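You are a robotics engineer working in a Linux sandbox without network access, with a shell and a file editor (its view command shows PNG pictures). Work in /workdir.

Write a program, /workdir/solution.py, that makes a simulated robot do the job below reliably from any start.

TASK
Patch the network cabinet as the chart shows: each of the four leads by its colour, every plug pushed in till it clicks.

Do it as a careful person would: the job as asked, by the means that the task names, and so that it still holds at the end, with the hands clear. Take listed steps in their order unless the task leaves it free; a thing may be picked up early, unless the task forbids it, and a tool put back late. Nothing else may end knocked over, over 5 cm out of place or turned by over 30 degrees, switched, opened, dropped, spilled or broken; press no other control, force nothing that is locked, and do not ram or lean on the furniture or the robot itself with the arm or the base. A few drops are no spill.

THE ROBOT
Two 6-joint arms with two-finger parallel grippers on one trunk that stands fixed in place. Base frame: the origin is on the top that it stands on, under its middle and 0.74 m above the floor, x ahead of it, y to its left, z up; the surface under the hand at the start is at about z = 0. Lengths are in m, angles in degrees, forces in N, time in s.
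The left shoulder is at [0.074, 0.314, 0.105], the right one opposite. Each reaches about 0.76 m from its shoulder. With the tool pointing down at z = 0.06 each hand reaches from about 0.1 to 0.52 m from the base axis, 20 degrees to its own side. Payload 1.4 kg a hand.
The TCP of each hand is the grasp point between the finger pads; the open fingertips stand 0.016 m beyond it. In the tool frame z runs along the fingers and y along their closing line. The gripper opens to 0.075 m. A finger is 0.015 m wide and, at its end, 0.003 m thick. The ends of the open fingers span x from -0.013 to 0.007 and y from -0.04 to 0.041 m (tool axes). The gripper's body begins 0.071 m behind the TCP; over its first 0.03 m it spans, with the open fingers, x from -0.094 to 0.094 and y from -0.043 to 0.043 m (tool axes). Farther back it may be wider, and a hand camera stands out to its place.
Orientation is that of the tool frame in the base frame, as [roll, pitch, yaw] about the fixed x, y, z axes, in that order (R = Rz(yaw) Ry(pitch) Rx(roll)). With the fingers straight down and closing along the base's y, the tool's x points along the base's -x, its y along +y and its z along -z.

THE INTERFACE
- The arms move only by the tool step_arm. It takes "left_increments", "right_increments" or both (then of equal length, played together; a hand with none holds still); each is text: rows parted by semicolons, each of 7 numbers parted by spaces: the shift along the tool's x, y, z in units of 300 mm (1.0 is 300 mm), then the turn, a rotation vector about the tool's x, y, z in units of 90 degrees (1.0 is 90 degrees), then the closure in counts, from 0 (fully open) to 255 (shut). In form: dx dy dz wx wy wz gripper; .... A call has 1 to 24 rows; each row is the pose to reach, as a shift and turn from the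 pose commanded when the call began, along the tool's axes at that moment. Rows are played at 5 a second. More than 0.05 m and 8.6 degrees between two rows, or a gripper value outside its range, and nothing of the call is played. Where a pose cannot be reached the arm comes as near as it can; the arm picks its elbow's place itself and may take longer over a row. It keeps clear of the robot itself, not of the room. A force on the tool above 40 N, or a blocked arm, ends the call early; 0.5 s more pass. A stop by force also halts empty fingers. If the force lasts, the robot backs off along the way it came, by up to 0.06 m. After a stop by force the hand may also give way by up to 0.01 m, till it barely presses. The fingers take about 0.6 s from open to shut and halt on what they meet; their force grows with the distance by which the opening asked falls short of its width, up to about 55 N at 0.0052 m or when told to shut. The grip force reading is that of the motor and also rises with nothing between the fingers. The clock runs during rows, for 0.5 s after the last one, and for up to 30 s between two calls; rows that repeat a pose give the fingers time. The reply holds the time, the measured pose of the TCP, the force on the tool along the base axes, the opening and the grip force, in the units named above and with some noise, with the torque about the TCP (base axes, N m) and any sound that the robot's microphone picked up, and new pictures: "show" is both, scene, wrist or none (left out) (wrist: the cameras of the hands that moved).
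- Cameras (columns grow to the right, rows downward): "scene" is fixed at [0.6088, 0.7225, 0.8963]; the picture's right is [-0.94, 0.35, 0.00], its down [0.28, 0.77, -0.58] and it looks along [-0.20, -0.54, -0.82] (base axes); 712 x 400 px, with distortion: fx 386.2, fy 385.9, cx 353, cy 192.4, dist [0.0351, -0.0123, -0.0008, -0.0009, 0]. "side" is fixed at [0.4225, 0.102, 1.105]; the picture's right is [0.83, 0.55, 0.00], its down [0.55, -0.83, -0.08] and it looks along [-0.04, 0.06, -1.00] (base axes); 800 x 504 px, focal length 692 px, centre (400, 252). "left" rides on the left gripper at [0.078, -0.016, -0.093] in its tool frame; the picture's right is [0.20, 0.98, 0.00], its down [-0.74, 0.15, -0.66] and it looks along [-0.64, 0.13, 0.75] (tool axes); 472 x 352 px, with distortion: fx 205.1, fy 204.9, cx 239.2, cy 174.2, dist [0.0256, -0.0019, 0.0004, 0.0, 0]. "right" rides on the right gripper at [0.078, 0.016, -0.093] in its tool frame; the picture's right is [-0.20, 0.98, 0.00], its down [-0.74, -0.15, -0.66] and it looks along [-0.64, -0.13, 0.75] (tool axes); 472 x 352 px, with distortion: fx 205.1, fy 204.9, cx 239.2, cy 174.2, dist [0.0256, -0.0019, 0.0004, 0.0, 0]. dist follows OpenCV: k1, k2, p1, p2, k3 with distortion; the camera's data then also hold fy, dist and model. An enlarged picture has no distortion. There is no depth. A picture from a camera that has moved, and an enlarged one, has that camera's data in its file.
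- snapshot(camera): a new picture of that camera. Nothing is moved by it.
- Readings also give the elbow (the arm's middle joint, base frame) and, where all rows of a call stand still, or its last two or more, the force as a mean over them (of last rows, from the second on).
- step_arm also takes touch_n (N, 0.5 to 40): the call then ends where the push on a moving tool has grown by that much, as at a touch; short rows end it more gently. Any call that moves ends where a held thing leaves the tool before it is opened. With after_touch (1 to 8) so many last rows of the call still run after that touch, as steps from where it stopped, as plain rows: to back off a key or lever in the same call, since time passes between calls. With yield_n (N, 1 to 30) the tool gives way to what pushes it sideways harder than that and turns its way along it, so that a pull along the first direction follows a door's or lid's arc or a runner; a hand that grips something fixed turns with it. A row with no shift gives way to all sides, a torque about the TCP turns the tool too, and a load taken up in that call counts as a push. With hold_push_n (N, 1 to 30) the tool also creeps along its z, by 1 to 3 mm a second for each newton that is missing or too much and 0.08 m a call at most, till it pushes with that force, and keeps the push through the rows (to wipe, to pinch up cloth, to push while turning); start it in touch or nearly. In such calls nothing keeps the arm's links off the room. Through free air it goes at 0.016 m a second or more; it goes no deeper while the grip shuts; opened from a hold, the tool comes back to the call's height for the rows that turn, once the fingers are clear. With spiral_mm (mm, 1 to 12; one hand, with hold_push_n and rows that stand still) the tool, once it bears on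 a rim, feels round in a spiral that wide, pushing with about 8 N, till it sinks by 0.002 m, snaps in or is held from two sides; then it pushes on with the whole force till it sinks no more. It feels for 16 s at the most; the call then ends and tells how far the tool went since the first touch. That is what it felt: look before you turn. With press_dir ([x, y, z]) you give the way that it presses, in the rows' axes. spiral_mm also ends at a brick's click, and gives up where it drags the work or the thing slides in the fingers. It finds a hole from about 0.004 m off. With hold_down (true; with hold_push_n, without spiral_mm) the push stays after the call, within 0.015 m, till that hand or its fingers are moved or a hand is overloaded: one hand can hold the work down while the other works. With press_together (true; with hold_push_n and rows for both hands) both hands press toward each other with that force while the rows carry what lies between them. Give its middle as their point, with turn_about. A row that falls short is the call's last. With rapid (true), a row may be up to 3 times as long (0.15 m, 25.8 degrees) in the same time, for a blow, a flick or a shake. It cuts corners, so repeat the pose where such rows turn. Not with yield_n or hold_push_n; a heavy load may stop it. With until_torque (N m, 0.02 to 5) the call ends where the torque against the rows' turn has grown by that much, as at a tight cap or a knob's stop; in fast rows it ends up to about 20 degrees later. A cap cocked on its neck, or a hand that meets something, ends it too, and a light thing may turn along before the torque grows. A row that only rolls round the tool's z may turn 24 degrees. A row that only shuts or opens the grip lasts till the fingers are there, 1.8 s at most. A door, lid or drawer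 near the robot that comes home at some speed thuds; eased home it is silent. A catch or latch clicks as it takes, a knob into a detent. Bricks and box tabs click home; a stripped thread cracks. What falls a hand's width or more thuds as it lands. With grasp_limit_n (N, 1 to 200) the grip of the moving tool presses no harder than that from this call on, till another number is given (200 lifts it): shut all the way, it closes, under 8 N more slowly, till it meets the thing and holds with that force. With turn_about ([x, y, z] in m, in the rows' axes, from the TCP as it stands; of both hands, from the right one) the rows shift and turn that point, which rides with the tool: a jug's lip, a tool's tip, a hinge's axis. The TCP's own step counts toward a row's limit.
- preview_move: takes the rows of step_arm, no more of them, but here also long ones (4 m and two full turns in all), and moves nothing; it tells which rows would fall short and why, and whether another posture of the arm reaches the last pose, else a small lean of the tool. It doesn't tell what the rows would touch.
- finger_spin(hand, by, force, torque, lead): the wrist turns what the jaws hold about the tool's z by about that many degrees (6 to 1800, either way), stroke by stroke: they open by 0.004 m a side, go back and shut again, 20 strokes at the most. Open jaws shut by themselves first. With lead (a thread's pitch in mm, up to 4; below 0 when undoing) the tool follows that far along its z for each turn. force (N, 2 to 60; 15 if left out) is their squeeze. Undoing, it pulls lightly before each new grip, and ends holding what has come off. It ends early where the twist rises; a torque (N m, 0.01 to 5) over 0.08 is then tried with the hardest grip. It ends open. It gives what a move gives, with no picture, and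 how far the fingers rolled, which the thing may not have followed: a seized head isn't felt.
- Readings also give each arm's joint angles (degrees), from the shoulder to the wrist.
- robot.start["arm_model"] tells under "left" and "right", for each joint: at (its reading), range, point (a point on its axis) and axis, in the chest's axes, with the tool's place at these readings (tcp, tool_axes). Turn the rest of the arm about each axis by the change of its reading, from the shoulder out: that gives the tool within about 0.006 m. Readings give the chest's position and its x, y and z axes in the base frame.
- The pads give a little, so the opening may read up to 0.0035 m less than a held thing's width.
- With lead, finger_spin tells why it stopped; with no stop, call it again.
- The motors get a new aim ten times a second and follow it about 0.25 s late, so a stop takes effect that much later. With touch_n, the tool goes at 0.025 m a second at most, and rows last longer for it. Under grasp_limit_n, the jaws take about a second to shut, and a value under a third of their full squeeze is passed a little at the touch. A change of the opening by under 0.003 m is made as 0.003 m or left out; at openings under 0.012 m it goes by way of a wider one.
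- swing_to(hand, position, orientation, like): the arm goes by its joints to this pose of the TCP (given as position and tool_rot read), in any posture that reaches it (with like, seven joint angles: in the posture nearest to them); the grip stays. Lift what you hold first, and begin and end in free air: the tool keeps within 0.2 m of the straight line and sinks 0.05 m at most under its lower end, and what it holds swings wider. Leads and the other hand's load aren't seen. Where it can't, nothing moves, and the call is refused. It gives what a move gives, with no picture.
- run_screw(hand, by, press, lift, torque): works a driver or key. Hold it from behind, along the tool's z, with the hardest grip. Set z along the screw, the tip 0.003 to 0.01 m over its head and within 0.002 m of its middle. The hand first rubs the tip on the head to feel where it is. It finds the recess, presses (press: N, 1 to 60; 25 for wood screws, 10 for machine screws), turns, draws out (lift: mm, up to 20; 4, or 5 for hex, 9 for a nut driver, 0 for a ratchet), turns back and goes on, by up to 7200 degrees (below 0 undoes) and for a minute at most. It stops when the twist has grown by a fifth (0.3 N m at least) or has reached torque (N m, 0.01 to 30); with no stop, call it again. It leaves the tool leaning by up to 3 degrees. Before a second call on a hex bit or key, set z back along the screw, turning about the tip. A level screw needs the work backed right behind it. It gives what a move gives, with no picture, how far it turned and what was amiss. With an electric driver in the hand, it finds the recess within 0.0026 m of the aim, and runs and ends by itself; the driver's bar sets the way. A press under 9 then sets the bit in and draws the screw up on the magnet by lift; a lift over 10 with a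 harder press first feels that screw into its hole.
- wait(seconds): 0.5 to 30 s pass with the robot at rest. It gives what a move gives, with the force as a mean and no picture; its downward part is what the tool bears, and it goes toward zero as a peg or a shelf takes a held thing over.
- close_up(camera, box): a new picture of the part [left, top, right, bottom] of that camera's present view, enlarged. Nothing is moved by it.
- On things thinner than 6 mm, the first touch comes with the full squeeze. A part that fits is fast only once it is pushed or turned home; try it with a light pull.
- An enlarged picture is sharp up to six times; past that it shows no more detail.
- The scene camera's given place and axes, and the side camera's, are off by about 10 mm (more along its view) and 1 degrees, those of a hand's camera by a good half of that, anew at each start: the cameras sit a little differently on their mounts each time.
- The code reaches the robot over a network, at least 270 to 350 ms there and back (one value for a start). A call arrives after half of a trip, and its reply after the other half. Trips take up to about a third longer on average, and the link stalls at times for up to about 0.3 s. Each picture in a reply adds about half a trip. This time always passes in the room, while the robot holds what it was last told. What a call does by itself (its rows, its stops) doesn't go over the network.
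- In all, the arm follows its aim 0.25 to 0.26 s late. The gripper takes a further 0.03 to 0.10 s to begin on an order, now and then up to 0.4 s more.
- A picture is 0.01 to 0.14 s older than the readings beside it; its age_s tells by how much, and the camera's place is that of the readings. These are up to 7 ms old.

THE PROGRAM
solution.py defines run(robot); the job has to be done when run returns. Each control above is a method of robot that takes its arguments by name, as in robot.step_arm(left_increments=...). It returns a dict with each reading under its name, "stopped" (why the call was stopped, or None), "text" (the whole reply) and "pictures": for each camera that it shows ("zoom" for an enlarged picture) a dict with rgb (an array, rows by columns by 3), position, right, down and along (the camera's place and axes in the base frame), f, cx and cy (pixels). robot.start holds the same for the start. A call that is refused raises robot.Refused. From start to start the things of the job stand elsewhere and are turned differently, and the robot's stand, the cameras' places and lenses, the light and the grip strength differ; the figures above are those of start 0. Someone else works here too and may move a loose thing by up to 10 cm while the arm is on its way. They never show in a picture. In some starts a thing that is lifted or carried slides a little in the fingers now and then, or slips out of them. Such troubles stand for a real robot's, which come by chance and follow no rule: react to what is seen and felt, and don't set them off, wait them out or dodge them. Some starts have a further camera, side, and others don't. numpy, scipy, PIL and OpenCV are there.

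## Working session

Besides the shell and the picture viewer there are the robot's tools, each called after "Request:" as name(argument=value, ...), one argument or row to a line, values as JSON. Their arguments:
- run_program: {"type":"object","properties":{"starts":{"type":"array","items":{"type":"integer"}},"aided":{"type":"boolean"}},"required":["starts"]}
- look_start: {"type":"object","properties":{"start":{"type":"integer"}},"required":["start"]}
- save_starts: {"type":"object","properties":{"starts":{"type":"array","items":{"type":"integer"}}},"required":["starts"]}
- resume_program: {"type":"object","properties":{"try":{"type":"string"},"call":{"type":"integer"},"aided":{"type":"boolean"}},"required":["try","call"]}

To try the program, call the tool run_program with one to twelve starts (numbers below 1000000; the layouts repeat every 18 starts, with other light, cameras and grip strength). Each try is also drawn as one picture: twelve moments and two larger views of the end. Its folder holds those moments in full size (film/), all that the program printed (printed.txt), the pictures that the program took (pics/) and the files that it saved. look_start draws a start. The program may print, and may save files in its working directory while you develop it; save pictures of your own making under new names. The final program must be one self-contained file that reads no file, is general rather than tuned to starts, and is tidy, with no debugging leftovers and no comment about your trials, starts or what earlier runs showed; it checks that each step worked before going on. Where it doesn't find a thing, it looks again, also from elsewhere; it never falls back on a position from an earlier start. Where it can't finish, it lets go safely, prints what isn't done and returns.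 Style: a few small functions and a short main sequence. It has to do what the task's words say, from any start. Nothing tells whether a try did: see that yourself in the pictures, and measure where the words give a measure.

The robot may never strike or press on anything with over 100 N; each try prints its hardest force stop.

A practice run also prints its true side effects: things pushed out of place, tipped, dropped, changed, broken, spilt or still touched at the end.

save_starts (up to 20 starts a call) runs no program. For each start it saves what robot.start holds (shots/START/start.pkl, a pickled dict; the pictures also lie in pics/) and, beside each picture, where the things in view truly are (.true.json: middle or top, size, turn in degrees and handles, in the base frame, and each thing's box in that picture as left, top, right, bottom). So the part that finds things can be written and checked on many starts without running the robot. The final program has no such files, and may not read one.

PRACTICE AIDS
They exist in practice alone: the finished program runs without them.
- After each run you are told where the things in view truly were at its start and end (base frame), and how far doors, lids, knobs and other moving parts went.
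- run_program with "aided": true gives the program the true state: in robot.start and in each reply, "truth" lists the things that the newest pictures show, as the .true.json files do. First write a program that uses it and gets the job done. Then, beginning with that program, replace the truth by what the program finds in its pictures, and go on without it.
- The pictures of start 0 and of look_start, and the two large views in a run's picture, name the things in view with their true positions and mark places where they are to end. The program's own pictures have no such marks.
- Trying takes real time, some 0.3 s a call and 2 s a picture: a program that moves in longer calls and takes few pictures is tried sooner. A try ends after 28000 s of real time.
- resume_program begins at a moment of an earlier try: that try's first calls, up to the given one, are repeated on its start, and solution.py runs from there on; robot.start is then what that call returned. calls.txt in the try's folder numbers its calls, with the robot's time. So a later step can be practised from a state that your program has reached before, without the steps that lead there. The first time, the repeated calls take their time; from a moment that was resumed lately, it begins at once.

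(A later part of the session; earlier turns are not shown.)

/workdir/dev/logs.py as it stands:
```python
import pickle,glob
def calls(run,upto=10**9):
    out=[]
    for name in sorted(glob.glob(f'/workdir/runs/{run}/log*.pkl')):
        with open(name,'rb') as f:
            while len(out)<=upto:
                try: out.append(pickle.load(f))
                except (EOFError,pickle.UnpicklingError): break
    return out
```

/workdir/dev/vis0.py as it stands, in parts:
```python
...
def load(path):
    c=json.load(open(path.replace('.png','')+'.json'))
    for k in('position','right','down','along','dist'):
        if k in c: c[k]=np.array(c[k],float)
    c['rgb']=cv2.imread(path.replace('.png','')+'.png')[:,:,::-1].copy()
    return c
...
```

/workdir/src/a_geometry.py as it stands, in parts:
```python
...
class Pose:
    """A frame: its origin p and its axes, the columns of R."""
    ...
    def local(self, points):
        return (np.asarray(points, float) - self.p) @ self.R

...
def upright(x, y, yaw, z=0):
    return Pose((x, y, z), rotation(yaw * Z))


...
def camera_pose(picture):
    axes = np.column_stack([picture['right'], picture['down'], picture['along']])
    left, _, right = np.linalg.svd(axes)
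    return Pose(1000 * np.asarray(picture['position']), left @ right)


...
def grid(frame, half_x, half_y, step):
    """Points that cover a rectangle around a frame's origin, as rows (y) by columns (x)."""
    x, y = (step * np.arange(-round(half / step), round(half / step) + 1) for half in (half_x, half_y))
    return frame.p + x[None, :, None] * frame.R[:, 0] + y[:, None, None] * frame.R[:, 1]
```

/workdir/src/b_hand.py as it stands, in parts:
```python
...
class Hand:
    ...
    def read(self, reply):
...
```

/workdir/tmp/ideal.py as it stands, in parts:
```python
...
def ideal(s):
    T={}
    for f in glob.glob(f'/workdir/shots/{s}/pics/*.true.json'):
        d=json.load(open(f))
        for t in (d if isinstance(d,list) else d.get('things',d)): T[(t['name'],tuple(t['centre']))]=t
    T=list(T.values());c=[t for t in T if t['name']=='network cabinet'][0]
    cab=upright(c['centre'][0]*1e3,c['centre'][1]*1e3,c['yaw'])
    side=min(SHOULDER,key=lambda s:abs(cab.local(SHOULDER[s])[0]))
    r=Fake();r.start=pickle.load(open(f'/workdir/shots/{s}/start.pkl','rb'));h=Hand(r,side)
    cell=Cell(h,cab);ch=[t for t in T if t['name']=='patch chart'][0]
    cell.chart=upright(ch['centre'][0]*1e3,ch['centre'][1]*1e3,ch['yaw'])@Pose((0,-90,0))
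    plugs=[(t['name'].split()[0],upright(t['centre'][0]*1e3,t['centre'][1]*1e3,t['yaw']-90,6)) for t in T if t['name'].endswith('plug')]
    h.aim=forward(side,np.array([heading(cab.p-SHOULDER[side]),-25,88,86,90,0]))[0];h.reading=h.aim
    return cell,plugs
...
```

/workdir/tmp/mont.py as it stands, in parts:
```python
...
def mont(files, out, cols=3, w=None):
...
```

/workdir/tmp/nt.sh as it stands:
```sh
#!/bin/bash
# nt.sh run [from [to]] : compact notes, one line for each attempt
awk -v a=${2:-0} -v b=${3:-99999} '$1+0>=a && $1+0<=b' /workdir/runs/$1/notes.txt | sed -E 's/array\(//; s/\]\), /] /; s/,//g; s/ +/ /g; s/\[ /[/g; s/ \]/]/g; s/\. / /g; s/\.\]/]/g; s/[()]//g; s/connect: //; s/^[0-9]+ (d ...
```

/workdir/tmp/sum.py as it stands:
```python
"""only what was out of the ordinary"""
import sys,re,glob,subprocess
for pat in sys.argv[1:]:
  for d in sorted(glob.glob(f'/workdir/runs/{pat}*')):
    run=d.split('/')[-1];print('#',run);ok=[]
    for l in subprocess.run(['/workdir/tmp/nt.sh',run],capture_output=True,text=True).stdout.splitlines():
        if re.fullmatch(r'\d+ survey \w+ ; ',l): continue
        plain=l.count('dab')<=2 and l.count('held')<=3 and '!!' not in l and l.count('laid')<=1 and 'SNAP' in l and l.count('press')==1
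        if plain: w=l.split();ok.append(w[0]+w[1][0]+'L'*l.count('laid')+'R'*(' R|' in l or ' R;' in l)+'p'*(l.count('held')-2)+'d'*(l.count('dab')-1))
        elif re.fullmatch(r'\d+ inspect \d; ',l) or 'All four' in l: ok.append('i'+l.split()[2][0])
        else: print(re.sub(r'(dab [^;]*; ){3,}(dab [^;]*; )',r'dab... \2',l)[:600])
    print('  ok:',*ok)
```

Request:
run_program(
  starts=[36,38,41,48,49,50,52],
)

```text
start 36: the program ran to its end; ended at 936 s after 867 calls; force stops 0; side effects: none; picture: runs/050_start36/film.png
truly, at the start (base frame, m): yellow lead middle [0.531, 0.318, 0.003]; yellow plug middle [0.501, 0.425, 0.006], turned -153.0 degrees; yellow plug middle [0.462, 0.405, 0.006], turned -153.0 degrees; green lead middle [0.632, 0.413, 0.003]; green plug middle [0.574, 0.507, 0.006], turned -137.0 degrees; green plug middle [0.542, 0.476, 0.006], turned -137.0 degrees; red lead middle [0.192, 0.008, 0.003]; red plug middle [0.133, 0.101, 0.006], turned -136.0 degrees; red plug middle [0.101, 0.07, 0.006], turned -136.0 degrees; black lead middle [0.257, -0.179, 0.003]; black plug middle [0.167, -0.119, 0.006], turned -112.0 degrees; black plug middle [0.15, -0.16, 0.006], turned -112.0 degrees; patch chart middle [0.591, -0.086, 0.133], turned -137.0 degrees; network cabinet middle [0.381, 0.13, 0.021], turned -139.0 degrees
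truly, at the end (base frame, m): yellow lead middle [0.518, 0.213, 0.092]; yellow plug middle [0.424, 0.22, 0.055], turned -139.0 degrees; yellow plug middle [0.496, 0.169, 0.055], turned -137.0 degrees; green lead middle [0.456, 0.142, 0.129]; green plug middle [0.382, 0.184, 0.055], turned -139.0 degrees; green plug middle [0.426, 0.109, 0.056], turned -139.0 degrees; red lead middle [0.352, 0.083, 0.149]; red plug middle [0.392, 0.08, 0.055], turned -139.0 degrees; red plug middle [0.34, 0.147, 0.055], turned -139.0 degrees; black lead middle [0.312, 0.049, 0.151]; black plug middle [0.335, 0.031, 0.056], turned -138.0 degrees; black plug middle [0.291, 0.105, 0.056], turned -49.0 degrees; network cabinet middle [0.382, 0.13, 0.021], turned -139.0 degrees; patch chart middle [0.591, -0.086, 0.133], turned -137.0 degrees
All four leads are patched.

start 38: the program ran to its end; ended at 876 s after 787 calls; force stops 0; side effects: none; picture: runs/050_start38/film.png
truly, at the start (base frame, m): yellow lead middle [0.659, 0.252, 0.003]; yellow plug middle [0.589, 0.337, 0.006], turned -129.0 degrees; yellow plug middle [0.561, 0.303, 0.006], turned -129.0 degrees; green lead middle [0.554, 0.399, 0.003]; green plug middle [0.48, 0.479, 0.006], turned -130.0 degrees; green plug middle [0.452, 0.445, 0.006], turned -130.0 degrees; red lead middle [0.291, -0.029, 0.003]; red plug middle [0.206, 0.041, 0.006], turned -118.0 degrees; red plug middle [0.185, 0.002, 0.006], turned -118.0 degrees; black lead middle [0.188, -0.117, 0.003]; black plug middle [0.123, -0.03, 0.006], turned -132.0 degrees; black plug middle [0.094, -0.063, 0.006], turned -132.0 degrees; network cabinet middle [0.403, 0.156, 0.021], turned -119.0 degrees; patch chart middle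 [0.648, -0.027, 0.133], turned -145.0 degrees
truly, at the end (base frame, m): yellow lead middle [0.473, 0.249, 0.156]; yellow plug middle [0.412, 0.254, 0.055], turned -119.0 degrees; yellow plug middle [0.496, 0.232, 0.055], turned -118.0 degrees; green lead middle [0.452, 0.192, 0.109]; green plug middle [0.385, 0.205, 0.055], turned -119.0 degrees; green plug middle [0.452, 0.151, 0.055], turned -119.0 degrees; red lead middle [0.408, 0.097, 0.104]; red plug middle [0.431, 0.112, 0.055], turned -118.0 degrees; red plug middle [0.359, 0.157, 0.055], turned -118.0 degrees; black lead middle [0.376, 0.073, 0.154]; black plug middle [0.395, 0.047, 0.057], turned -116.0 degrees; black plug middle [0.327, 0.101, 0.057], turned -29.0 degrees; network cabinet middle [0.403, 0.156, 0.021], turned -119.0 degrees
All four leads are patched.

start 41: the program ran to its end; ended at 1057 s after 888 calls; force stops 0; side effects: none; picture: runs/050_start41/film.png
truly, at the start (base frame, m): yellow lead middle [0.208, -0.05, 0.003]; yellow plug middle [0.129, -0.127, 0.006], turned -34.0 degrees; yellow plug middle [0.165, -0.152, 0.006], turned -34.0 degrees; green lead middle [0.163, 0.137, 0.003]; green plug middle [0.126, 0.033, 0.006], turned -8.0 degrees; green plug middle [0.17, 0.026, 0.006], turned -8.0 degrees; red lead middle [0.68, -0.257, 0.003]; red plug middle [0.589, -0.312, 0.006], turned -54.0 degrees; red plug middle [0.615, -0.348, 0.006], turned -54.0 degrees; black lead middle [0.532, -0.394, 0.003]; black plug middle [0.425, -0.424, 0.006], turned -45.0 degrees; black plug middle [0.456, -0.455, 0.006], turned -45.0 degrees; network cabinet middle [0.44, -0.16, 0.021], turned -61.0 degrees; patch chart middle [0.684, -0.021, 0.133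], turned -46.0 degrees
truly, at the end (base frame, m): yellow lead middle [0.411, -0.094, 0.147]; yellow plug middle [0.362, -0.1, 0.055], turned 120.0 degrees; yellow plug middle [0.426, -0.04, 0.055], turned -63.0 degrees; green lead middle [0.434, -0.137, 0.16]; green plug middle [0.388, -0.148, 0.055], turned -61.0 degrees; green plug middle [0.47, -0.121, 0.055], turned -61.0 degrees; red lead middle [0.508, -0.195, 0.12]; red plug middle [0.492, -0.16, 0.055], turned -61.0 degrees; red plug middle [0.415, -0.197, 0.055], turned -62.0 degrees; black lead middle [0.495, -0.188, 0.122]; black plug middle [0.527, -0.226, 0.056], turned -61.0 degrees; black plug middle [0.446, -0.253, 0.057], turned 28.0 degrees; network cabinet middle [0.44, -0.16, 0.021], turned -61.0 degrees; patch chart middle [0.684, -0.021, 0.133], turned -46.0 degrees
connect: the plug is not flat between the fingers
connect: the plug is not flat between the fingers
All four leads are patched.

start 48: the program ran to its end; ended at 797 s after 688 calls; force stops 0; side effects: none; picture: runs/050_start48/film.png
truly, at the start (base frame, m): yellow lead middle [0.356, 0.122, 0.003]; yellow plug middle [0.278, 0.046, 0.006], turned -37.0 degrees; yellow plug middle [0.313, 0.02, 0.006], turned -37.0 degrees; green lead middle [0.226, 0.023, 0.003]; green plug middle [0.142, -0.034, 0.006], turned -61.0 degrees; green plug middle [0.164, -0.072, 0.006], turned -61.0 degrees; red lead middle [0.599, -0.215, 0.003]; red plug middle [0.556, -0.317, 0.006], turned -9.0 degrees; red plug middle [0.599, -0.324, 0.006], turned -9.0 degrees; black lead middle [0.627, -0.359, 0.003]; black plug middle [0.533, -0.414, 0.006], turned -45.0 degrees; black plug middle [0.564, -0.445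, 0.006], turned -45.0 degrees; patch chart middle [0.572, 0.086, 0.133], turned -58.0 degrees; network cabinet middle [0.386, -0.184, 0.021], turned -48.0 degrees
truly, at the end (base frame, m): yellow lead middle [0.323, -0.092, 0.156]; yellow plug middle [0.297, -0.143, 0.055], turned -48.0 degrees; yellow plug middle [0.346, -0.071, 0.055], turned -48.0 degrees; green lead middle [0.324, -0.16, 0.07]; green plug middle [0.334, -0.185, 0.055], turned -48.0 degrees; green plug middle [0.406, -0.139, 0.056], turned -48.0 degrees; red lead middle [0.428, -0.208, 0.154]; red plug middle [0.437, -0.173, 0.055], turned -48.0 degrees; red plug middle [0.371, -0.226, 0.055], turned -48.0 degrees; black lead middle [0.462, -0.249, 0.154]; black plug middle [0.487, -0.229, 0.057], turned -48.0 degrees; black plug middle [0.414, -0.274, 0.056], turned 42.0 degrees; network cabinet middle [0.387, -0.184, 0.021], turned -48.0 degrees
All four leads are patched.

start 49: the program ran to its end; ended at 2069 s after 1736 calls; force stops 9, the hardest at 57 N; side effects: none; picture: runs/050_start49/film.png
truly, at the start (base frame, m): yellow lead middle [0.411, 0.289, 0.005]; yellow plug middle [0.32, 0.359, 0.006], turned -116.0 degrees; yellow plug middle [0.307, 0.312, 0.006], turned -121.0 degrees; green lead middle [0.404, 0.336, 0.003]; green plug middle [0.403, 0.444, 0.006], turned -164.0 degrees; green plug middle [0.36, 0.438, 0.006], turned -170.0 degrees; red lead middle [0.123, -0.012, 0.003]; red plug middle [0.085, 0.091, 0.006], turned -148.0 degrees; red plug middle [0.048, 0.068, 0.006], turned -148.0 degrees; black lead middle [0.194, -0.198, 0.003]; black plug middle [0.122, -0.117, 0.006], turned -127.0 degrees; black plug middle [0.096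, -0.152, 0.006], turned -127.0 degrees; network cabinet middle [0.308, 0.108, 0.021], turned -135.0 degrees; patch chart middle [0.577, 0.011, 0.133], turned -136.0 degrees
truly, at the end (base frame, m): yellow lead middle [0.424, 0.226, 0.107]; yellow plug middle [0.343, 0.201, 0.055], turned -134.0 degrees; yellow plug middle [0.419, 0.157, 0.055], turned 47.0 degrees; green lead middle [0.367, 0.126, 0.063]; green plug middle [0.303, 0.161, 0.055], turned -135.0 degrees; green plug middle [0.353, 0.091, 0.055], turned -133.0 degrees; red lead middle [0.289, 0.089, 0.09]; red plug middle [0.322, 0.058, 0.055], turned 45.0 degrees; red plug middle [0.265, 0.123, 0.055], turned 46.0 degrees; black lead middle [0.194, -0.198, 0.003]; black plug middle [0.122, -0.117, 0.006], turned -127.0 degrees; black plug middle [0.096, -0.152, 0.006], turned -127.0 degrees; network cabinet middle [0.308, 0.109, 0.021], turned -135.0 degrees; patch chart middle [0.577, 0.011, 0.133], turned -136.0 degrees
connect: the fingers do not get down to the plug
connect: the fingers do not get down to the plug
connect: the plug is not flat between the fingers
connect: the way is blocked
connect: the way is blocked
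connect: the way is blocked
connect: the way is blocked
connect: the way is blocked
connect: the way is blocked
connect: the plug cannot be reached
connect: the plug cannot be turned nose down
connect: the way is blocked
connect: the way is blocked
connect: the way is blocked
connect: the way is blocked
connect: the way is blocked
connect: the way is blocked
connect: the way is blocked
connect: the way is blocked
connect: the way is blocked
connect: the way is blocked
connect: the way is blocked
connect: the way is blocked
Not done: black plug in DC OUT, black plug in POWER

start 50: the program ran to its end; ended at 2285 s after 1936 calls; force stops 0; side effects: net cabinet was pushed out of place; picture: runs/050_start50/film.png
truly, at the start (base frame, m): yellow lead middle [0.233, 0.081, 0.003]; yellow plug middle [0.127, 0.048, 0.006], turned -61.0 degrees; yellow plug middle [0.149, 0.01, 0.006], turned -61.0 degrees; green lead middle [0.216, 0.271, 0.003]; green plug middle [0.132, 0.199, 0.006], turned -38.0 degrees; green plug middle [0.167, 0.172, 0.006], turned -38.0 degrees; red lead middle [0.524, -0.25, 0.003]; red plug middle [0.47, -0.345, 0.006], turned -18.0 degrees; red plug middle [0.512, -0.359, 0.006], turned -18.0 degrees; black lead middle [0.521, -0.344, 0.006]; black plug middle [0.426, -0.399, 0.006], turned -37.0 degrees; black plug middle [0.461, -0.426, 0.006], turned -37.0 degrees; network cabinet middle [0.349, -0.112, 0.021], turned -71.0 degrees; patch chart middle [0.642, 0.043, 0.133], turned -53.0 degrees
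truly, at the end (base frame, m): yellow lead middle [0.194, 0.05, 0.063]; yellow plug middle [0.199, 0.097, 0.056], turned -1.0 degrees; yellow plug middle [0.218, 0.011, 0.055], turned -3.0 degrees; green lead middle [0.215, 0.072, 0.077]; green plug middle [0.272, 0.009, 0.056], turned -2.0 degrees; green plug middle [0.291, 0.093, 0.055], turned -2.0 degrees; red lead middle [0.341, 0.057, 0.069]; red plug middle [0.337, 0.091, 0.055], turned -3.0 degrees; red plug middle [0.326, 0.006, 0.055], turned 177.0 degrees; black lead middle [0.265, -0.015, 0.054]; black plug middle [0.247, -0.058, 0.012], turned -78.0 degrees; black plug middle [0.329, 0.046, 0.037], turned -58.0 degrees; network cabinet middle [0.309, 0.047, 0.021], turned -3.0 degrees
connect: the plug is not flat between the fingers
connect: no free plug lay so that it could be taken
connect: no free plug lay so that it could be taken
connect: no free plug lay so that it could be taken
connect: no free plug lay so that it could be taken
connect: no free plug lay so that it could be taken
connect: no free plug lay so that it could be taken
connect: no free plug lay so that it could be taken
connect: no free plug lay so that it could be taken
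connect: no free plug lay so that it could be taken
connect: the arm was stopped on its way
connect: the plug is not flat between the fingers
connect: the plug is not flat between the fingers
connect: the arm was stopped on its way
lay_down: the arm was stopped on its way
connect: the plug is no longer where it was
connect: the fingers do not get down to the plug
connect: the plug is no longer where it was
connect: the fingers have missed the plug
connect: the fingers do not get down to the plug
Not done: black plug in DC OUT, black plug in POWER

start 52: the program ran to its end; ended at 822 s after 702 calls; force stops 0; side effects: none; picture: runs/050_start52/film.png
truly, at the start (base frame, m): yellow lead middle [0.186, 0.061, 0.003]; yellow plug middle [0.113, -0.021, 0.006], turned -30.0 degrees; yellow plug middle [0.151, -0.044, 0.006], turned -30.0 degrees; green lead middle [0.301, 0.169, 0.003]; green plug middle [0.194, 0.145, 0.006], turned -66.0 degrees; green plug middle [0.211, 0.105, 0.006], turned -66.0 degrees; red lead middle [0.595, -0.279, 0.004]; red plug middle [0.527, -0.367, 0.006], turned -28.0 degrees; red plug middle [0.567, -0.384, 0.006], turned -26.0 degrees; black lead middle [0.511, -0.325, 0.003]; black plug middle [0.414, -0.377, 0.006], turned -51.0 degrees; black plug middle [0.443, -0.41, 0.006], turned -51.0 degrees; network cabinet middle [0.422, -0.121, 0.021], turned -56.0 degrees; patch chart middle [0.623, 0.073, 0.133], turned -42.0 degrees
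truly, at the end (base frame, m): yellow lead middle [0.371, -0.06, 0.151]; yellow plug middle [0.339, -0.069, 0.056], turned 125.0 degrees; yellow plug middle [0.397, -0.003, 0.055], turned -57.0 degrees; green lead middle [0.425, -0.038, 0.082]; green plug middle [0.369, -0.114, 0.055], turned -56.0 degrees; green plug middle [0.449, -0.079, 0.055], turned -56.0 degrees; red lead middle [0.465, -0.15, 0.136]; red plug middle [0.474, -0.116, 0.055], turned -56.0 degrees; red plug middle [0.401, -0.16, 0.055], turned -56.0 degrees; black lead middle [0.49, -0.194, 0.153]; black plug middle [0.515, -0.178, 0.057], turned -56.0 degrees; black plug middle [0.437, -0.214, 0.057], turned 34.0 degrees; network cabinet middle [0.422, -0.121, 0.021], turned -56.0 degrees; patch chart middle [0.623, 0.073, 0.133], turned -42.0 degrees
All four leads are patched.
```

```bash
cd /workdir; python3 tmp/sum.py 050 | cut -c1-420
```

```text
# 050_start36
186 red WALL PAD; 199 grasp [208 -139 5] az 2; 214 held 90 ; 216 pivot 90 0 50 -4; 225 held 21 ; mouth [-0.9 2 0.7] lean 21; dab... dab [-5.5 0.2 -0.4]; 298 held 27 ; 300 pivot 90 0 50 -4; 308 held 14 ; mouth [-0.3 1.7 1.8] lean 14; dab [-0.3 -0.1 -7.7]; press [-0 -1 -13] SNAP; 
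  ok: 49g 119g 337rL 540yd 626yR 697bd 787bd i8
# 050_start38
623 black POWER; 634 grasp [219 36 5] az 34; 648 held 95 ; 650 pivot 70 0 50 8; 661 held 30 ; mouth [-3.5 -1.6 -2.5] lean 31; dab... dab [-6.7 -0.1 -0]; 732 held 31 ; 734 pivot 70 0 50 8; 746 held 34 ; mouth [-1.8 0.1 -1.3] lean 35; dab [-0.5 -0.2 -1.6]; dab [1.1 0.7 -4.4]; press [1 1 -8] SNAP; 
  ok: 53g 122gL 233r 303r 379yd 463yRd 542bd i8
# 050_start41
127 green 1; 138 grasp [-174 25 11] az -33 cost 34 28 6 17 -6 28; 154 !! the plug is not flat between the fingers; 168 laid [-220 -60 0]; 
364 red 2; 375 grasp [251 67 5] az 7 cost 31 0 14 17 -6 28; 391 held 108 ; 393 pivot 90 0 50 8; 402 held 32 ; mouth [0.9 -0.6 -0.2] lean 33; dab... dab [-6.1 -1.4 -0]; 471 held 31 ; 473 pivot 90 0 50 8; 481 held 28 ; mouth [0.1 -0.8 -0.4] lean 28; dab [-0.2 0.6 -3]; press [-3 -0 -16] SNAP; 
759 black POWER; 770 grasp [176 13 11] az 25 cost 17 -28 6 0 -6 28; 786 !! the plug is not flat between the fingers; 800 laid [200 -120 0]; 
  ok: 57g i1 173gp 288r 522y 598yRd 682b i7 805bd i8
# 050_start48
328 yellow LINE IN; 341 grasp [-202 83 5] az 11; 357 held 92 ; 359 pivot -90 0 50 -4; 368 held 26 ; mouth [-2.6 -0.9 -2] lean 26; dab... dab [6.3 0.1 -6.4]; press [1 1 -13] SNAP; 
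  ok: 51gd 128g 193r 265r 448yd 530b 600bd i8
# 050_start49
264 red 2; 280 grasp [165 31 17] az 32 cost 36 -28 0 0 -6 28; 289 !! the fingers do not get down to the plug; 
427 yellow LINE IN; 439 grasp [-160 -137 5] az -1 cost 4 0 0 0 -6 21; 448 !! the fingers do not get down to the plug; 
457 yellow LINE IN; 469 grasp [-138 -133 6] az 20 cost 10 0 6 0 -6 21; 490 held 102 ; 492 pivot -90 0 50 -4; 502 held 25 ; mouth [1.8 0.2 0.4] lean 25; dab... dab [-5.6 -0.2 0]; 573 held 31 ; 575 pivot -90 0 50 -4; 582 !! the plug is not flat between the fingers; 598 laid [-120 -180 0]; 
684 yellow UPLINK; 700 grasp [-193 -28 7] az 14; 715 held 81 ; 717 pivot -80 0 50 8; 725 held 27 ; mouth [-2.7 2.4 -2.8] lean 27; dab... dab [0.6 -3 -7.4]; press [0 -2 -13] SNAP; 
784 black DC OUT; 803 !! the way is blocked; 
812 black DC OUT; 831 !! the way is blocked; 
840 black DC OUT; 858 !! the way is blocked; 
867 black POWER; 886 !! the way is blocked; 
895 black POWER; 914 !! the way is blocked; 
923 black POWER; 942 !! the way is blocked; 
956 red WALL PAD; 1010 !! the plug cannot be reached; 
1021 red WALL PAD; 1037 grasp [-96 -55 55] az -76 cost 51 180 0 0 20 20; 1063 laid [-100 -180 0]; 1076 grasp [-93 -164 5] az -45; 1092 held 97 ; 1094 pivot -60 0 43 8; 1103 held 80 ; 1105 pivot -60 0 50 8; 1114 held 43 ; 1116 pivot -60 0 50 8; 1124 held 43 ; mouth [-0.6 -0.5 -2.2] lean 44; dab [-6.7 0.5 -2.1]; press [-4 -4 -4] ; 1227 held 69 ; 1229 pivot -60 0 50 8; 1237 held 115 ; 1239 pivot -60 0 36 8; 1248 held 11
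1403 black DC OUT; 1421 !! the way is blocked; 
1430 black DC OUT; 1449 !! the way is blocked; 
1458 black DC OUT; 1477 !! the way is blocked; 
1486 black POWER; 1505 !! the way is blocked; 
1514 black POWER; 1533 !! the way is blocked; 
1542 black POWER; 1559 !! the way is blocked; 
1573 black DC OUT; 1592 !! the way is blocked; 
1601 black DC OUT; 1617 !! the way is blocked; 
1626 black DC OUT; 1645 !! the way is blocked; 
1654 black POWER; 1670 !! the way is blocked; 
1679 black POWER; 1694 !! the way is blocked; 
1703 black POWER; 1722 !! the way is blocked; 
1736 inspect 6; 1736 !! Not done: black plug in DC OUT black plug in POWER; 
  ok: 53g 122g 187r i3 298rLR i4 i4 603yR i5 i5 i5 i5 i5 i5 i5 i5 i5 1288r i6 i6 i6 i6 i6 i6 i6 i6 i6 i6 i6 i6 i6
# 050_start50
371 yellow LINE IN; 384 grasp [-226 -156 5] az 10; 400 held 89 ; 402 pivot -90 0 50 -4; 414 held 20 ; mouth [-1.3 0.8 -1.8] lean 20; dab... dab [1.2 -2.6 -7.2]; press [2 -3 -10] SNAP; 
475 yellow UPLINK; 491 grasp [-159 -50 8] az -6 cost 5 14 0 0 -6 28; 505 !! the plug is not flat between the fingers; 514 laid [-200 -120 0]; 
519 inspect 5 MOVED [-175.3 17.4 0]; 
602 black DC OUT; 667 SHIFTED; 667 !! no free plug lay so that it could be taken; 
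676 inspect 6 MOVED [-175.3 17.4 0]; 
676 black DC OUT; 739 SHIFTED; 739 !! no free plug lay so that it could be taken; 
748 inspect 6 MOVED [-175.3 17.4 0]; 
748 black DC OUT; 811 SHIFTED; 811 !! no free plug lay so that it could be taken; 
820 inspect 6 MOVED [-175.3 17.4 0]; 
820 black POWER; 885 SHIFTED; 885 !! no free plug lay so that it could be taken; 
894 inspect 6 MOVED [-175.3 17.4 0]; 
894 black POWER; 966 SHIFTED; 966 !! no free plug lay so that it could be taken; 
975 inspect 6 MOVED [-175.3 17.4 0]; 
975 black POWER; 1047 SHIFTED; 1047 !! no free plug lay so that it could be taken; 
1056 inspect 6 MOVED [-175.3 17.4 0]; 
1061 inspect 6 MOVED [-175.3 17.4 0]; 
1061 black DC OUT; 1132 SHIFTED; 1132 !! no free plug lay so that it could be taken; 
1141 inspect 6 MOVED [-175.3 17.4 0]; 
1141 black DC OUT; 1205 SHIFTED; 1205 !! no free plug lay so that it could be taken; 
1214 inspect 6 MOVED [-175.3 17.4 0]; 
1214 black DC OUT; 1308 laid [120 -180 0]; 1308 SHIFTED; 1308 !! no free plug lay so that it could be taken; 
1317 inspect 6 MOVED [-175.3 17.4 0]; 
1317 black POWER; 1330 grasp [133 -143 10] az -9; 1346 held 70 ; 1348 pivot 0 0 50 8; 1359 !! the arm was stopped on its way; 1374 laid [100 -180 0]; 
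1379 inspect 6 MOVED [-175.3 17.4 0]; 
1379 black POWER; 1399 grasp [-8 -99 5] az -88 cost 18 0 6 -8 -6 21; 1425 !! the plug is not flat between the fingers; 1440 laid [-0 -180 0]; 
1445 inspect 6 MOVED [-167.2 12.9 0]; 
1445 black POWER; 1470 grasp [-14 -101 13] az -90 cost 12 0 0 -8 -6 21; 1484 !! the plug is not flat between the fingers; 1499 laid [-20 -180 0]; 
1504 inspect 6 MOVED [-167.2 12.9 0]; 
1509 inspect 6 MOVED [-167.2 12.9 0]; 
1509 black DC OUT; 1524 grasp [45 -141 5] az 16 cost 6 0 6 0 -6 28; 1538 held 90 ; 1540 pivot 50 0 50 8; 1558 !! the arm was stopped on its way; 1563 !! lay_down: the arm was stopped on its way; 
1571 inspect 6 MOVED [-167.2 12.9 0]; 
1571 black DC OUT; 1612 !! the plug is no longer where it was; 
1621 inspect 6 MOVED [-167.2 12.9 0]; 
1621 black DC OUT; 1650 grasp [-61 -106 9] az -116 cost 44 28 0 -8 -6 28; 1661 !! the fingers do not get down to the plug; 
1670 inspect 6 MOVED [-167.2 12.9 0]; 
1670 black POWER; 1697 !! the plug is no longer where it was; 
1706 inspect 6 MOVED [-167.2 12.9 0]; 
1706 black POWER; 1814 !! the fingers have missed the plug; 
1823 inspect 6 MOVED [-167.2 12.9 0]; 
1823 black POWER; 1922 !! the fingers do not get down to the plug; 
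1931 inspect 6 MOVED [-167.2 12.9 0]; 
1936 inspect 6 MOVED [-167.2 12.9 0]; 1936 !! Not done: black plug in DC OUT black plug in POWER; 
  ok: 57g 127gp 206rd 297rRd 519yR
# 050_start52
588 black POWER; 604 grasp [202 19 5] az 21 cost 8 0 0 8 -6 28; 620 held 87 ; 622 pivot 70 0 50 8; 636 held 24 ; mouth [-3.9 1.3 -3.8] lean 24; dab... dab [0.5 -0.8 -4.4]; press [1 0 -8] SNAP; 
  ok: 57g 128g 196rd 274rd 355yd 432yRd 508bd i8
```

View /workdir/runs/050_start50/film.png

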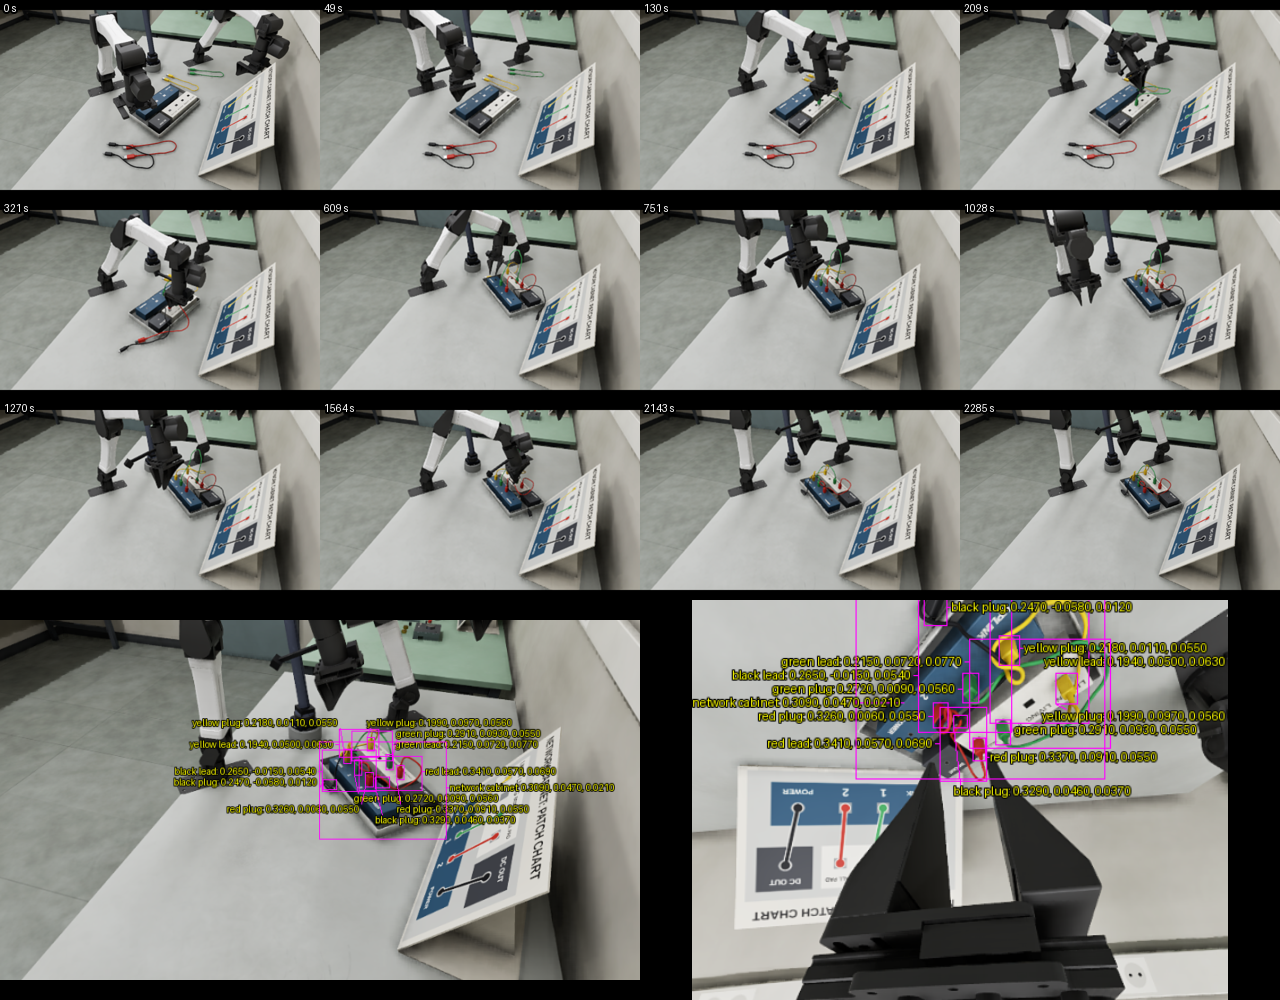

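```bash
cd /workdir && cat tmp/l.sh tmp/pv.py tmp/at.py dev/res.sh dev/restore.py tmp/hs.py tmp/ed.py
```

```text
#!/bin/bash
python /workdir/tmp/lg.py $@ | sed -E 's/ +/ /g; s/\[ /[/g'
"""pv.py run cols width call... : the pictures of these calls (nearest earlier call with a picture; f: fixed camera; +: next later)"""
import sys;sys.path[:0]=['/workdir/dev','/workdir/tmp']
from logs import calls;from mont import mont;import cv2,numpy as np
ims=[];run=sys.argv[1]
for a in sys.argv[4:]:
    if a.startswith('0') and '_' in a: run=a;continue
    fixed='f' in a;i=int(a.rstrip('f+'));L=calls(run,i+60)
    while not(isinstance(L[i][2],dict) and L[i][2].get('pictures') and (L[i][1].get('camera') in('side','scene'))==fixed): i+=1 if '+' in a else -1
    im=np.ascontiguousarray(list(L[i][2]['pictures'].values())[0]['rgb'][...,::-1]);cv2.putText(im,str(i),(3,18),0,.7,(255,0,255),2);ims.append(im)
mont(ims,'/workdir/tmp/m.png',int(sys.argv[2]),int(sys.argv[3]))
"""the program's state at a call of a run, offline; previews say yes"""
exec(open('/workdir/dev/off.py').read());exec(open('/workdir/dev/restore.py').read())
def _survey(*a): pass
class Fake:
    Refused=KeyError
    def preview_move(s,**k): return {'text':''}
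def at(run,call,plugged=None):
    cell,plan=restore(Fake(),run,call,plugged);L=calls(run,call);h=cell.hand;h.adrift=False
    views=[(i,View(h,list(o['pictures'].values())[0])) for i,(n,k,o) in enumerate(L[:call+1]) if k.get('camera')==h.side and i>call-14]
    return cell,views
#!/bin/bash
# res.sh run call "{'BEDROOM':'green'}" [extra python]
cd /workdir; cat > dev/x0.py <<EOT
def survey(robot): return restore(robot, '$1', $2, $3)
$4
EOT
dev/mk.sh dev/hook.py dev/watch.py dev/restore.py dev/x0.py
def restore(robot, run, upto, plugged=None):
    """the cell as it was at a call of an earlier run"""
    import types
    if hasattr(robot, 'r'): open('parent', 'w').write(run)
    G = {}; exec(open('/workdir/dev/logs.py').read(), G); L = G['calls'](run, upto)
    side, cp2, cR2, plan = pickle.load(open(f'/workdir/runs/{run}/cell.pkl', 'rb'))
    h = Hand(types.SimpleNamespace(start=L[0][2]), side); h.robot = robot
    for n, k, o in L[1:]:
        if side + '_position' in o: h.read(o)
        if n == 'swing_to' and k['hand'] == side: a = k['orientation']; h.aim = Pose(np.array(k['position']) * 1e3, rotation(a[2] * Z) @ rotation(a[1] * Y) @ rotation(a[0] * X))
        if side + '_increments' in k and n == 'step_arm':
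            r = np.array(k[side + '_increments'].split(';')[-1].split(), float); h.closure = int(r[6]); h.aim = h.aim @ Pose(r[:3] * 300, rotation(r[3:6] * 90))
            if o['stopped'] or 'out of reach' in o['text']: h.aim = h.reading
            elif 'hold_push_n' in k: h.aim = h.reading + -max(h.force[2], 0) / 1.2 * Z
    h.adrift = True
    h.offsets, mp, mR, cp, cR, bp, bR = pickle.load(open(f'/workdir/runs/{run}/cal.pkl', 'rb')); h.mount = Pose(mp, mR); h.base = Pose(bp, bR)
    cell = Cell(h, Pose(cp, cR)); cell.chart = Pose(cp2, cR2); cell.plugged = dict(plugged or {})
    robot.start = L[0][2]; _survey((cell, plan), robot)
    return cell, plan
"""sounds, and the cabinet's true moves"""
import sys;sys.path[:0]=['/workdir/dev']
import pickle,glob,numpy as np
def stream(run):
    for name in sorted(glob.glob(f'/workdir/runs/{run}/log*.pkl')):
        with open(name,'rb') as f:
            while True:
                try: yield pickle.load(f)
                except Exception: break
if __name__=='__main__':
  for run in sys.argv[1:]:
    out=[];last=None
    for i,(n,k,o) in enumerate(stream(run)):
        if o.get('heard'): out.append('%d %s'%(i,o['heard']))
        for t in o.get('truth') or []:
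            if t['name']=='network cabinet':
                c=np.array([t['centre'][0]*1e3,t['centre'][1]*1e3,t['yaw']])
                if last is None: last=c;li=i
                if abs(c-last).max()>1.5: out.append('%d-%d cab%s'%(li,i,(c-last).round().astype(int)));last=c
                li=i
    print(run,'; '.join(out[:40]))
def edit(name, *pairs):
    path='/workdir/'+(name if '/' in name else 'src/'+name+'.py');s=open(path).read()
    for a,b in zip(pairs[::2],pairs[1::2]):
        if isinstance(a,tuple):
            i=s.index(a[0]);j=s.index(a[1],i+1) if a[1] else len(s);s=s[:i]+b+s[j:]
        else:
            assert s.count(a)==1,(name,s.count(a),a);s=s.replace(a,b)
    open(path,'w').write(s)
```

```bash
cd /workdir && V=1 tmp/nt.sh 050_start50 290 600; tmp/l.sh 050_start50 462 520 | cut -c1-190; python3 tmp/pv.py 050_start50 3 420 476 480+ 487 491 515+ 519
```

```text
press [-1 -3 -14] SNAP; 
297 red 2; 308 grasp [209 52 11] az 55 cost 0 | true None; 323 held [3.4 -0 10.6] 70 R; 325 pivot 90 0 50 -4; 334 held [-3.8 0.8 11.9] 16 R; mouth [0.6 -0.7 0.5] lean 16; dab [-1 0.4 -0]; dab [2.3 0.2 -8.4]; press [1 0 -12] SNAP; 
371 yellow LINE IN; 384 grasp [-226 -156 5] az 10 cost 0 | true None; 400 held [4.3 0.1 8.4] 89 ; 402 pivot -90 0 50 -4; 414 held [-5 0.3 15.2] 20 ; mouth [-1.3 0.8 -1.8] lean 20; dab [0.1 0.9 0.6]; dab [2.2 -0.3 0.6]; dab [-2.6 -0 0.3]; dab [0.3 3.4 0.1]; dab [1.2 -2.6 -7.2]; press [2 -3 -10] SNAP; 
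475 yellow UPLINK; 491 grasp [-159 -50 8] az -6 cost 5 14 0 0 -6 28 | true None; 505 !! the plug is not flat between the fingers; 514 laid [-200 -120 0]; 
519 inspect 5 MOVED [-175.3 17.4 0]; 
519 yellow UPLINK; 535 grasp [-170 -37 9] az -11 cost 21 0 0 17 -6 21 | true None; 551 held [3.1 0 9.8] 90 R; 553 pivot -80 0 50 8; 562 held [-5.8 0.6 14.2] 24 R; mouth [-0.8 -0.8 -0.3] lean 24; dab [-1 0.1 -7]; press [-1 -0 -13] SNAP; 
462 [-113 42 81] is [-114 41 81] F [4 -4 -2] 13.4 
463 [-113 43 77] is [-114 42 77] F [2 -2 -2] 13.4 
464 [-112 43 73] is [-114 41 73] F [-1 2 1] 13.4 
466 [-112 43 70] is [-114 42 71] F [0 2 4] 13.4 
467 [-112 43 68] is [-114 41 69] F [-1 2 3] 13.4 
468 [-112 43 66] is [-114 41 66] F [0 3 4] 13.4 
469 [-112 43 64] is [-113 41 65] F [0 1 4] 13.4 
470 [-112 43 61] is [-114 41 63] F [-1 3 9] 13.4 
472 [-112 43 56] is [-114 41 59] F [0 1 9] 13.4 snap 
473 [-114 41 60] is [-114 40 60] F [1 2 0] 13.4 
474 grasp=200 [-114 41 60] is [-115 41 60] F [2 -2 0] 28.6 
475 [-114 29 93] is [-115 29 90] F [0 0 -2] 28.6 
478 [-92 -208 226] is [-94 -205 225] F [0 2 2] 28.6 
483 [-164 -155 227] is [-163 -155 226] F [2 -2 -3] 28.6 
488 [-161 -43 40] is [-163 -45 41] F [-1 1 1] 28.6 
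493 [-158 -44 33] is [-161 -44 35] F [-1 2 2] 28.6 
494 [-158 -44 22] is [-160 -45 24] F [-1 0 1] 28.6 
495 [-156 -43 20] is [-158 -43 22] F [0 0 1] 28.6 
497 [-156 -43 16] is [-158 -44 17] F [0 -1 1] 28.6 
498 [-156 -43 13] is [-158 -43 14] F [-1 0 0] 28.6 
499 [-156 -43 9] is [-158 -43 11] F [0 -1 1] 28.6 
500 [-156 -43 5] is [-158 -43 7] F [-1 0 1] 28.6 
501 [-156 -43 2] is [-158 -44 5] F [-4 4 9] 28.6 
502 [-156 -43 1] is [-158 -44 5] F [0 0 7] 28.6 
503 [-156 -43 5] is [-158 -44 6] F [3 -4 2] 28.6 
504 grasp=50 [-156 -43 5] is [-157 -44 6] F [8 -2 0] 15.5 
505 [-156 -43 25] is [-156 -45 17] F [8 -4 -21] 15.8 
506 [-156 -43 40] is [-155 -44 30] F [8 -4 -22] 16.4 
510 [-200 -120 46] is [-199 -137 34] F [17 -2 -21] 31.6 
512 [-200 -120 42] is [-199 -122 43] F [-3 0 1] 0.0 
513 grasp=200 [-200 -120 42] is [-199 -122 43] F [0 -1 1] 28.0 
514 [-211 -125 75] is [-210 -124 75] F [5 -2 -1] 28.0 
517 [31 -124 237] is [32 -124 237] F [0 -2 -3] 28.0 
[31 -14 87 88 88 -1]
```

View /workdir/tmp/m.png

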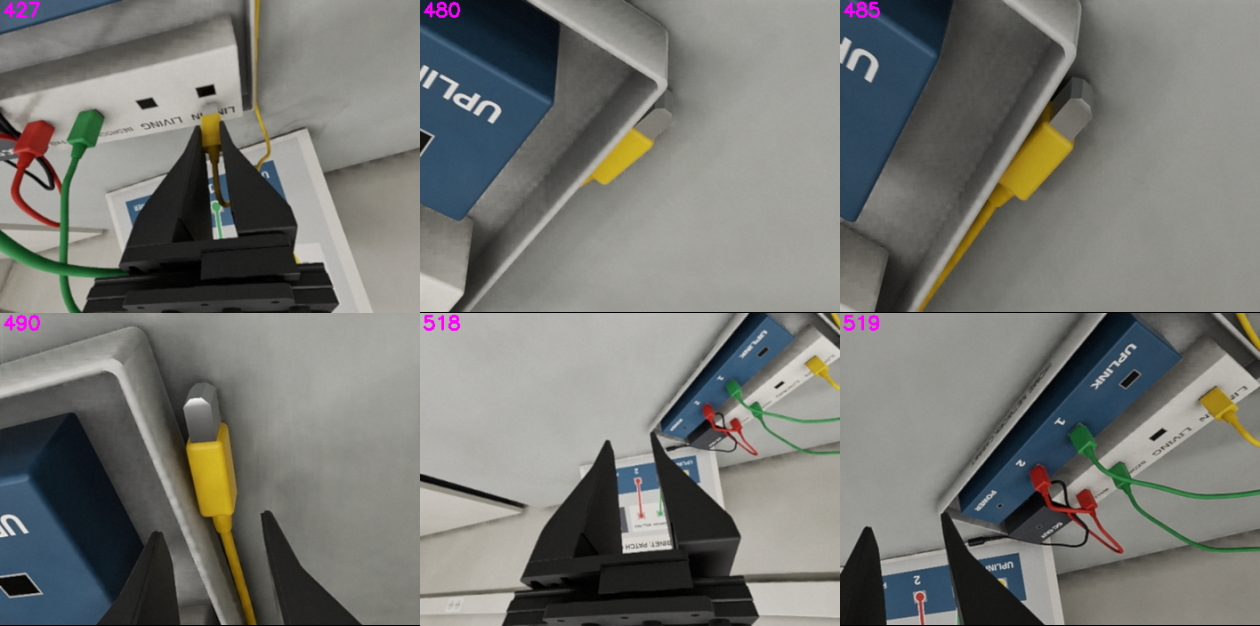

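```bash
cd /workdir && cat dev/off.py; cat tmp/mont.py; ls shots | tr '\n' ' '; ls shots/14 shots/14/pics; python3 tmp/pv.py 050_start50 4 400 209+ 213+ 218 236 300+ 304+ 308 375+
```

```text
"""offline helpers"""
import sys,glob,pickle,importlib,types,numpy as np,cv2
sys.path[:0]=['/workdir/dev','/workdir/tmp']
from logs import calls
from mont import mont
exec(''.join(open(f).read() for f in sorted(glob.glob('/workdir/src/[a-y]_*.py'))))
np.set_printoptions(suppress=True,precision=1,linewidth=220)
def replay(run):
    """hands and the list of (call index, side, view)"""
    L=calls(run)
    if 'left' not in L[0][2].get('pictures',{}):
        import os;L[0]=calls(open(f'/workdir/runs/{run}/parent').read().strip())[0]
    r=types.SimpleNamespace(start=L[0][2]);H={s:Hand(r,s) for s in('left','right')};V=[]
    for i,(n,k,o) in enumerate(L):
        if 'left_position' in o:
            for h in H.values(): h.read(o)
        for name,p in o.get('pictures',{}).items():
            side=k.get('camera') if name=='zoom' else name
            if side in H: v=View(H[side],p);v.index=i;v.truth=o.get('truth');V.append(v)
    return L,H,V
def true_pose(L,name):
    t=[t for n,k,o in L for t in o.get('truth') or [] if t['name']==name][0]
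    return upright(t['centre'][0]*1e3,t['centre'][1]*1e3,t['yaw'])
def runs(n): return sorted([r.split('/')[-1] for r in glob.glob(f'/workdir/runs/{n}_*')],key=lambda r:int(r.split('start')[1]))
def calibrated(run):
    """replays a run and calibrates as the program did"""
    L,H,V=replay(run);T=true_pose(L,'network cabinet')
    side=min(SHOULDER,key=lambda s:abs(T.local(SHOULDER[s])[0]));h=H[side];V=[v for v in V if v.hand is h]
    import os
    f=f'/workdir/runs/{run}/cal.pkl'
    if os.path.exists(f): h.offsets,mp,mR,cp,cR,*b=pickle.load(open(f,'rb'));h.mount=Pose(mp,mR);cab=Pose(cp,cR);h.base=Pose(*b)
    else:
        stop=min([v.index for v in V if 5<v.gap<70]+[1e9]);vs=[v for v in V if v.index<stop]
        for z in [v for v in vs if v.f>250]:
            c=guess_cabinet(z)[1];s=match_sockets(z,c,30)
            if len(s)>=7: break
        cab=calibrate(h,c,[(z,s)])[0];S=[(z,s)]
        for v in vs: v.place()
        S+=[(v,match_sockets(v,cab,20)) for v in vs if v.f<250 and v.index>z.index];S=[s for s in S if s[1]]
        cab,e=calibrate(h,cab,S,fingertips([v for v in vs if v.f<250]))
        pickle.dump((h.offsets,h.mount.p,h.mount.R,cab.p,cab.R),open(f,'wb'))
    for v in V: v.play=np.zeros(6);v.place()
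    return L,h,V,cab,T
def draw(v,parts,plug,k=2):
    im=cv2.resize(v.rgb,None,fx=k,fy=k,interpolation=cv2.INTER_CUBIC)[...,::-1].copy()
    for p in parts: cv2.polylines(im,[cv2.convexHull(((v.project(plug(p))+.5)*k*8).astype(np.int32))],True,(255,0,255),1,cv2.LINE_AA,3)
    return im
def droop_(held): return heading(held.R[[2,0],0])
import sys, cv2, numpy as np
def mont(files, out, cols=3, w=None):
    ims=[cv2.imread(f) if isinstance(f,str) else f for f in files]
    if w: ims=[cv2.resize(i,(w,int(i.shape[0]*w/i.shape[1])),interpolation=cv2.INTER_AREA if i.shape[1]>w else cv2.INTER_CUBIC) for i in ims]
    H=max(i.shape[0] for i in ims);W=max(i.shape[1] for i in ims)
    rows=(len(ims)+cols-1)//cols
    S=np.zeros((rows*H,cols*W,3),np.uint8)
    for k,i in enumerate(ims):
        i=i.copy()
        if isinstance(files[k],str): cv2.putText(i,files[k].split('/')[-1][:-4],(3,14),0,0.5,(255,0,255),1)
        S[k//cols*H:k//cols*H+i.shape[0],k%cols*W:k%cols*W+i.shape[1]]=i
    cv2.imwrite(out,S)
if __name__=='__main__':
    mont(sys.argv[4:],sys.argv[1],int(sys.argv[2]),int(sys.argv[3]) or None)
0 1 10 11 12 13 14 15 16 17 2 3 4 5 6 7 8 9 shots/14:
pics
start.pkl

shots/14/pics:
000_left.json
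000_left.png
000_left.true.json
000_right.json
000_right.png
000_right.true.json
000_scene.json
000_scene.png
000_scene.true.json
000_side.json
000_side.png
000_side.true.json
```

View /workdir/tmp/m.png

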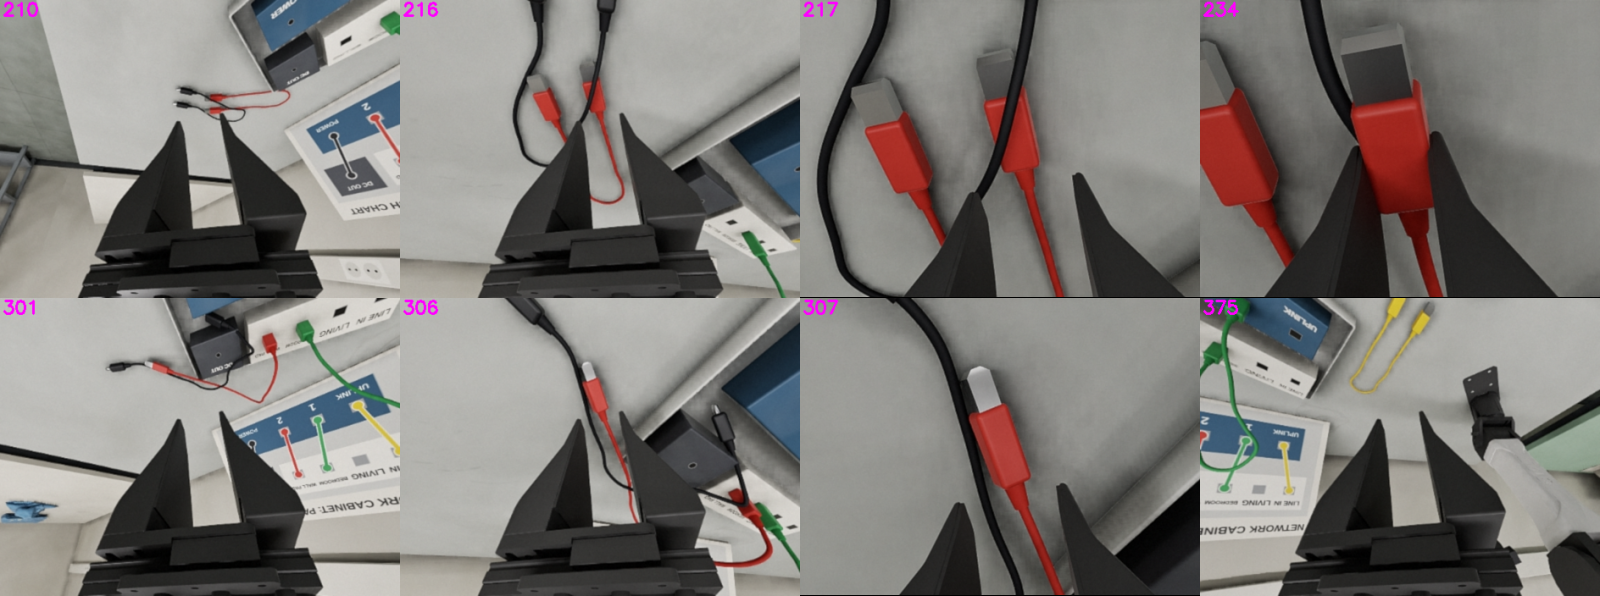

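```bash
cd /workdir && cat > tmp/t60.py <<'EOF'
exec(open('/workdir/dev/off.py').read())
import json,os
ims=[]
for s in range(18):
    st=pickle.load(open(f'shots/{s}/start.pkl','rb'));cam='side' if 'side' in st['pictures'] else 'scene';p=st['pictures'][cam]
    T=[t for f in glob.glob(f'shots/{s}/pics/*.true.json') for t in (lambda j:j if isinstance(j,list) else j['things'])(json.load(open(f))) if t['name']=='network cabinet'][0]
    cab=upright(T['centre'][0]*1e3,T['centre'][1]*1e3,T['yaw'])
    pts=grid(cab@Pose((0,-30,4)),430,230,2.2)[::-1];l=camera_pose(p).local(pts);px=(np.array([p['cx'],p['cy']])+p['f']*l[...,:2]/l[...,2:]).astype(np.float32)
    im=cv2.remap(np.ascontiguousarray(p['rgb'][...,::-1]),px[...,0],px[...,1],cv2.INTER_CUBIC);cv2.putText(im,f'{s} {cam}',(3,18),0,.6,(255,0,255),2);ims.append(im)
mont(ims,'tmp/m.png',4)
EOF
python3 tmp/t60.py
```

```text
(no output)
```

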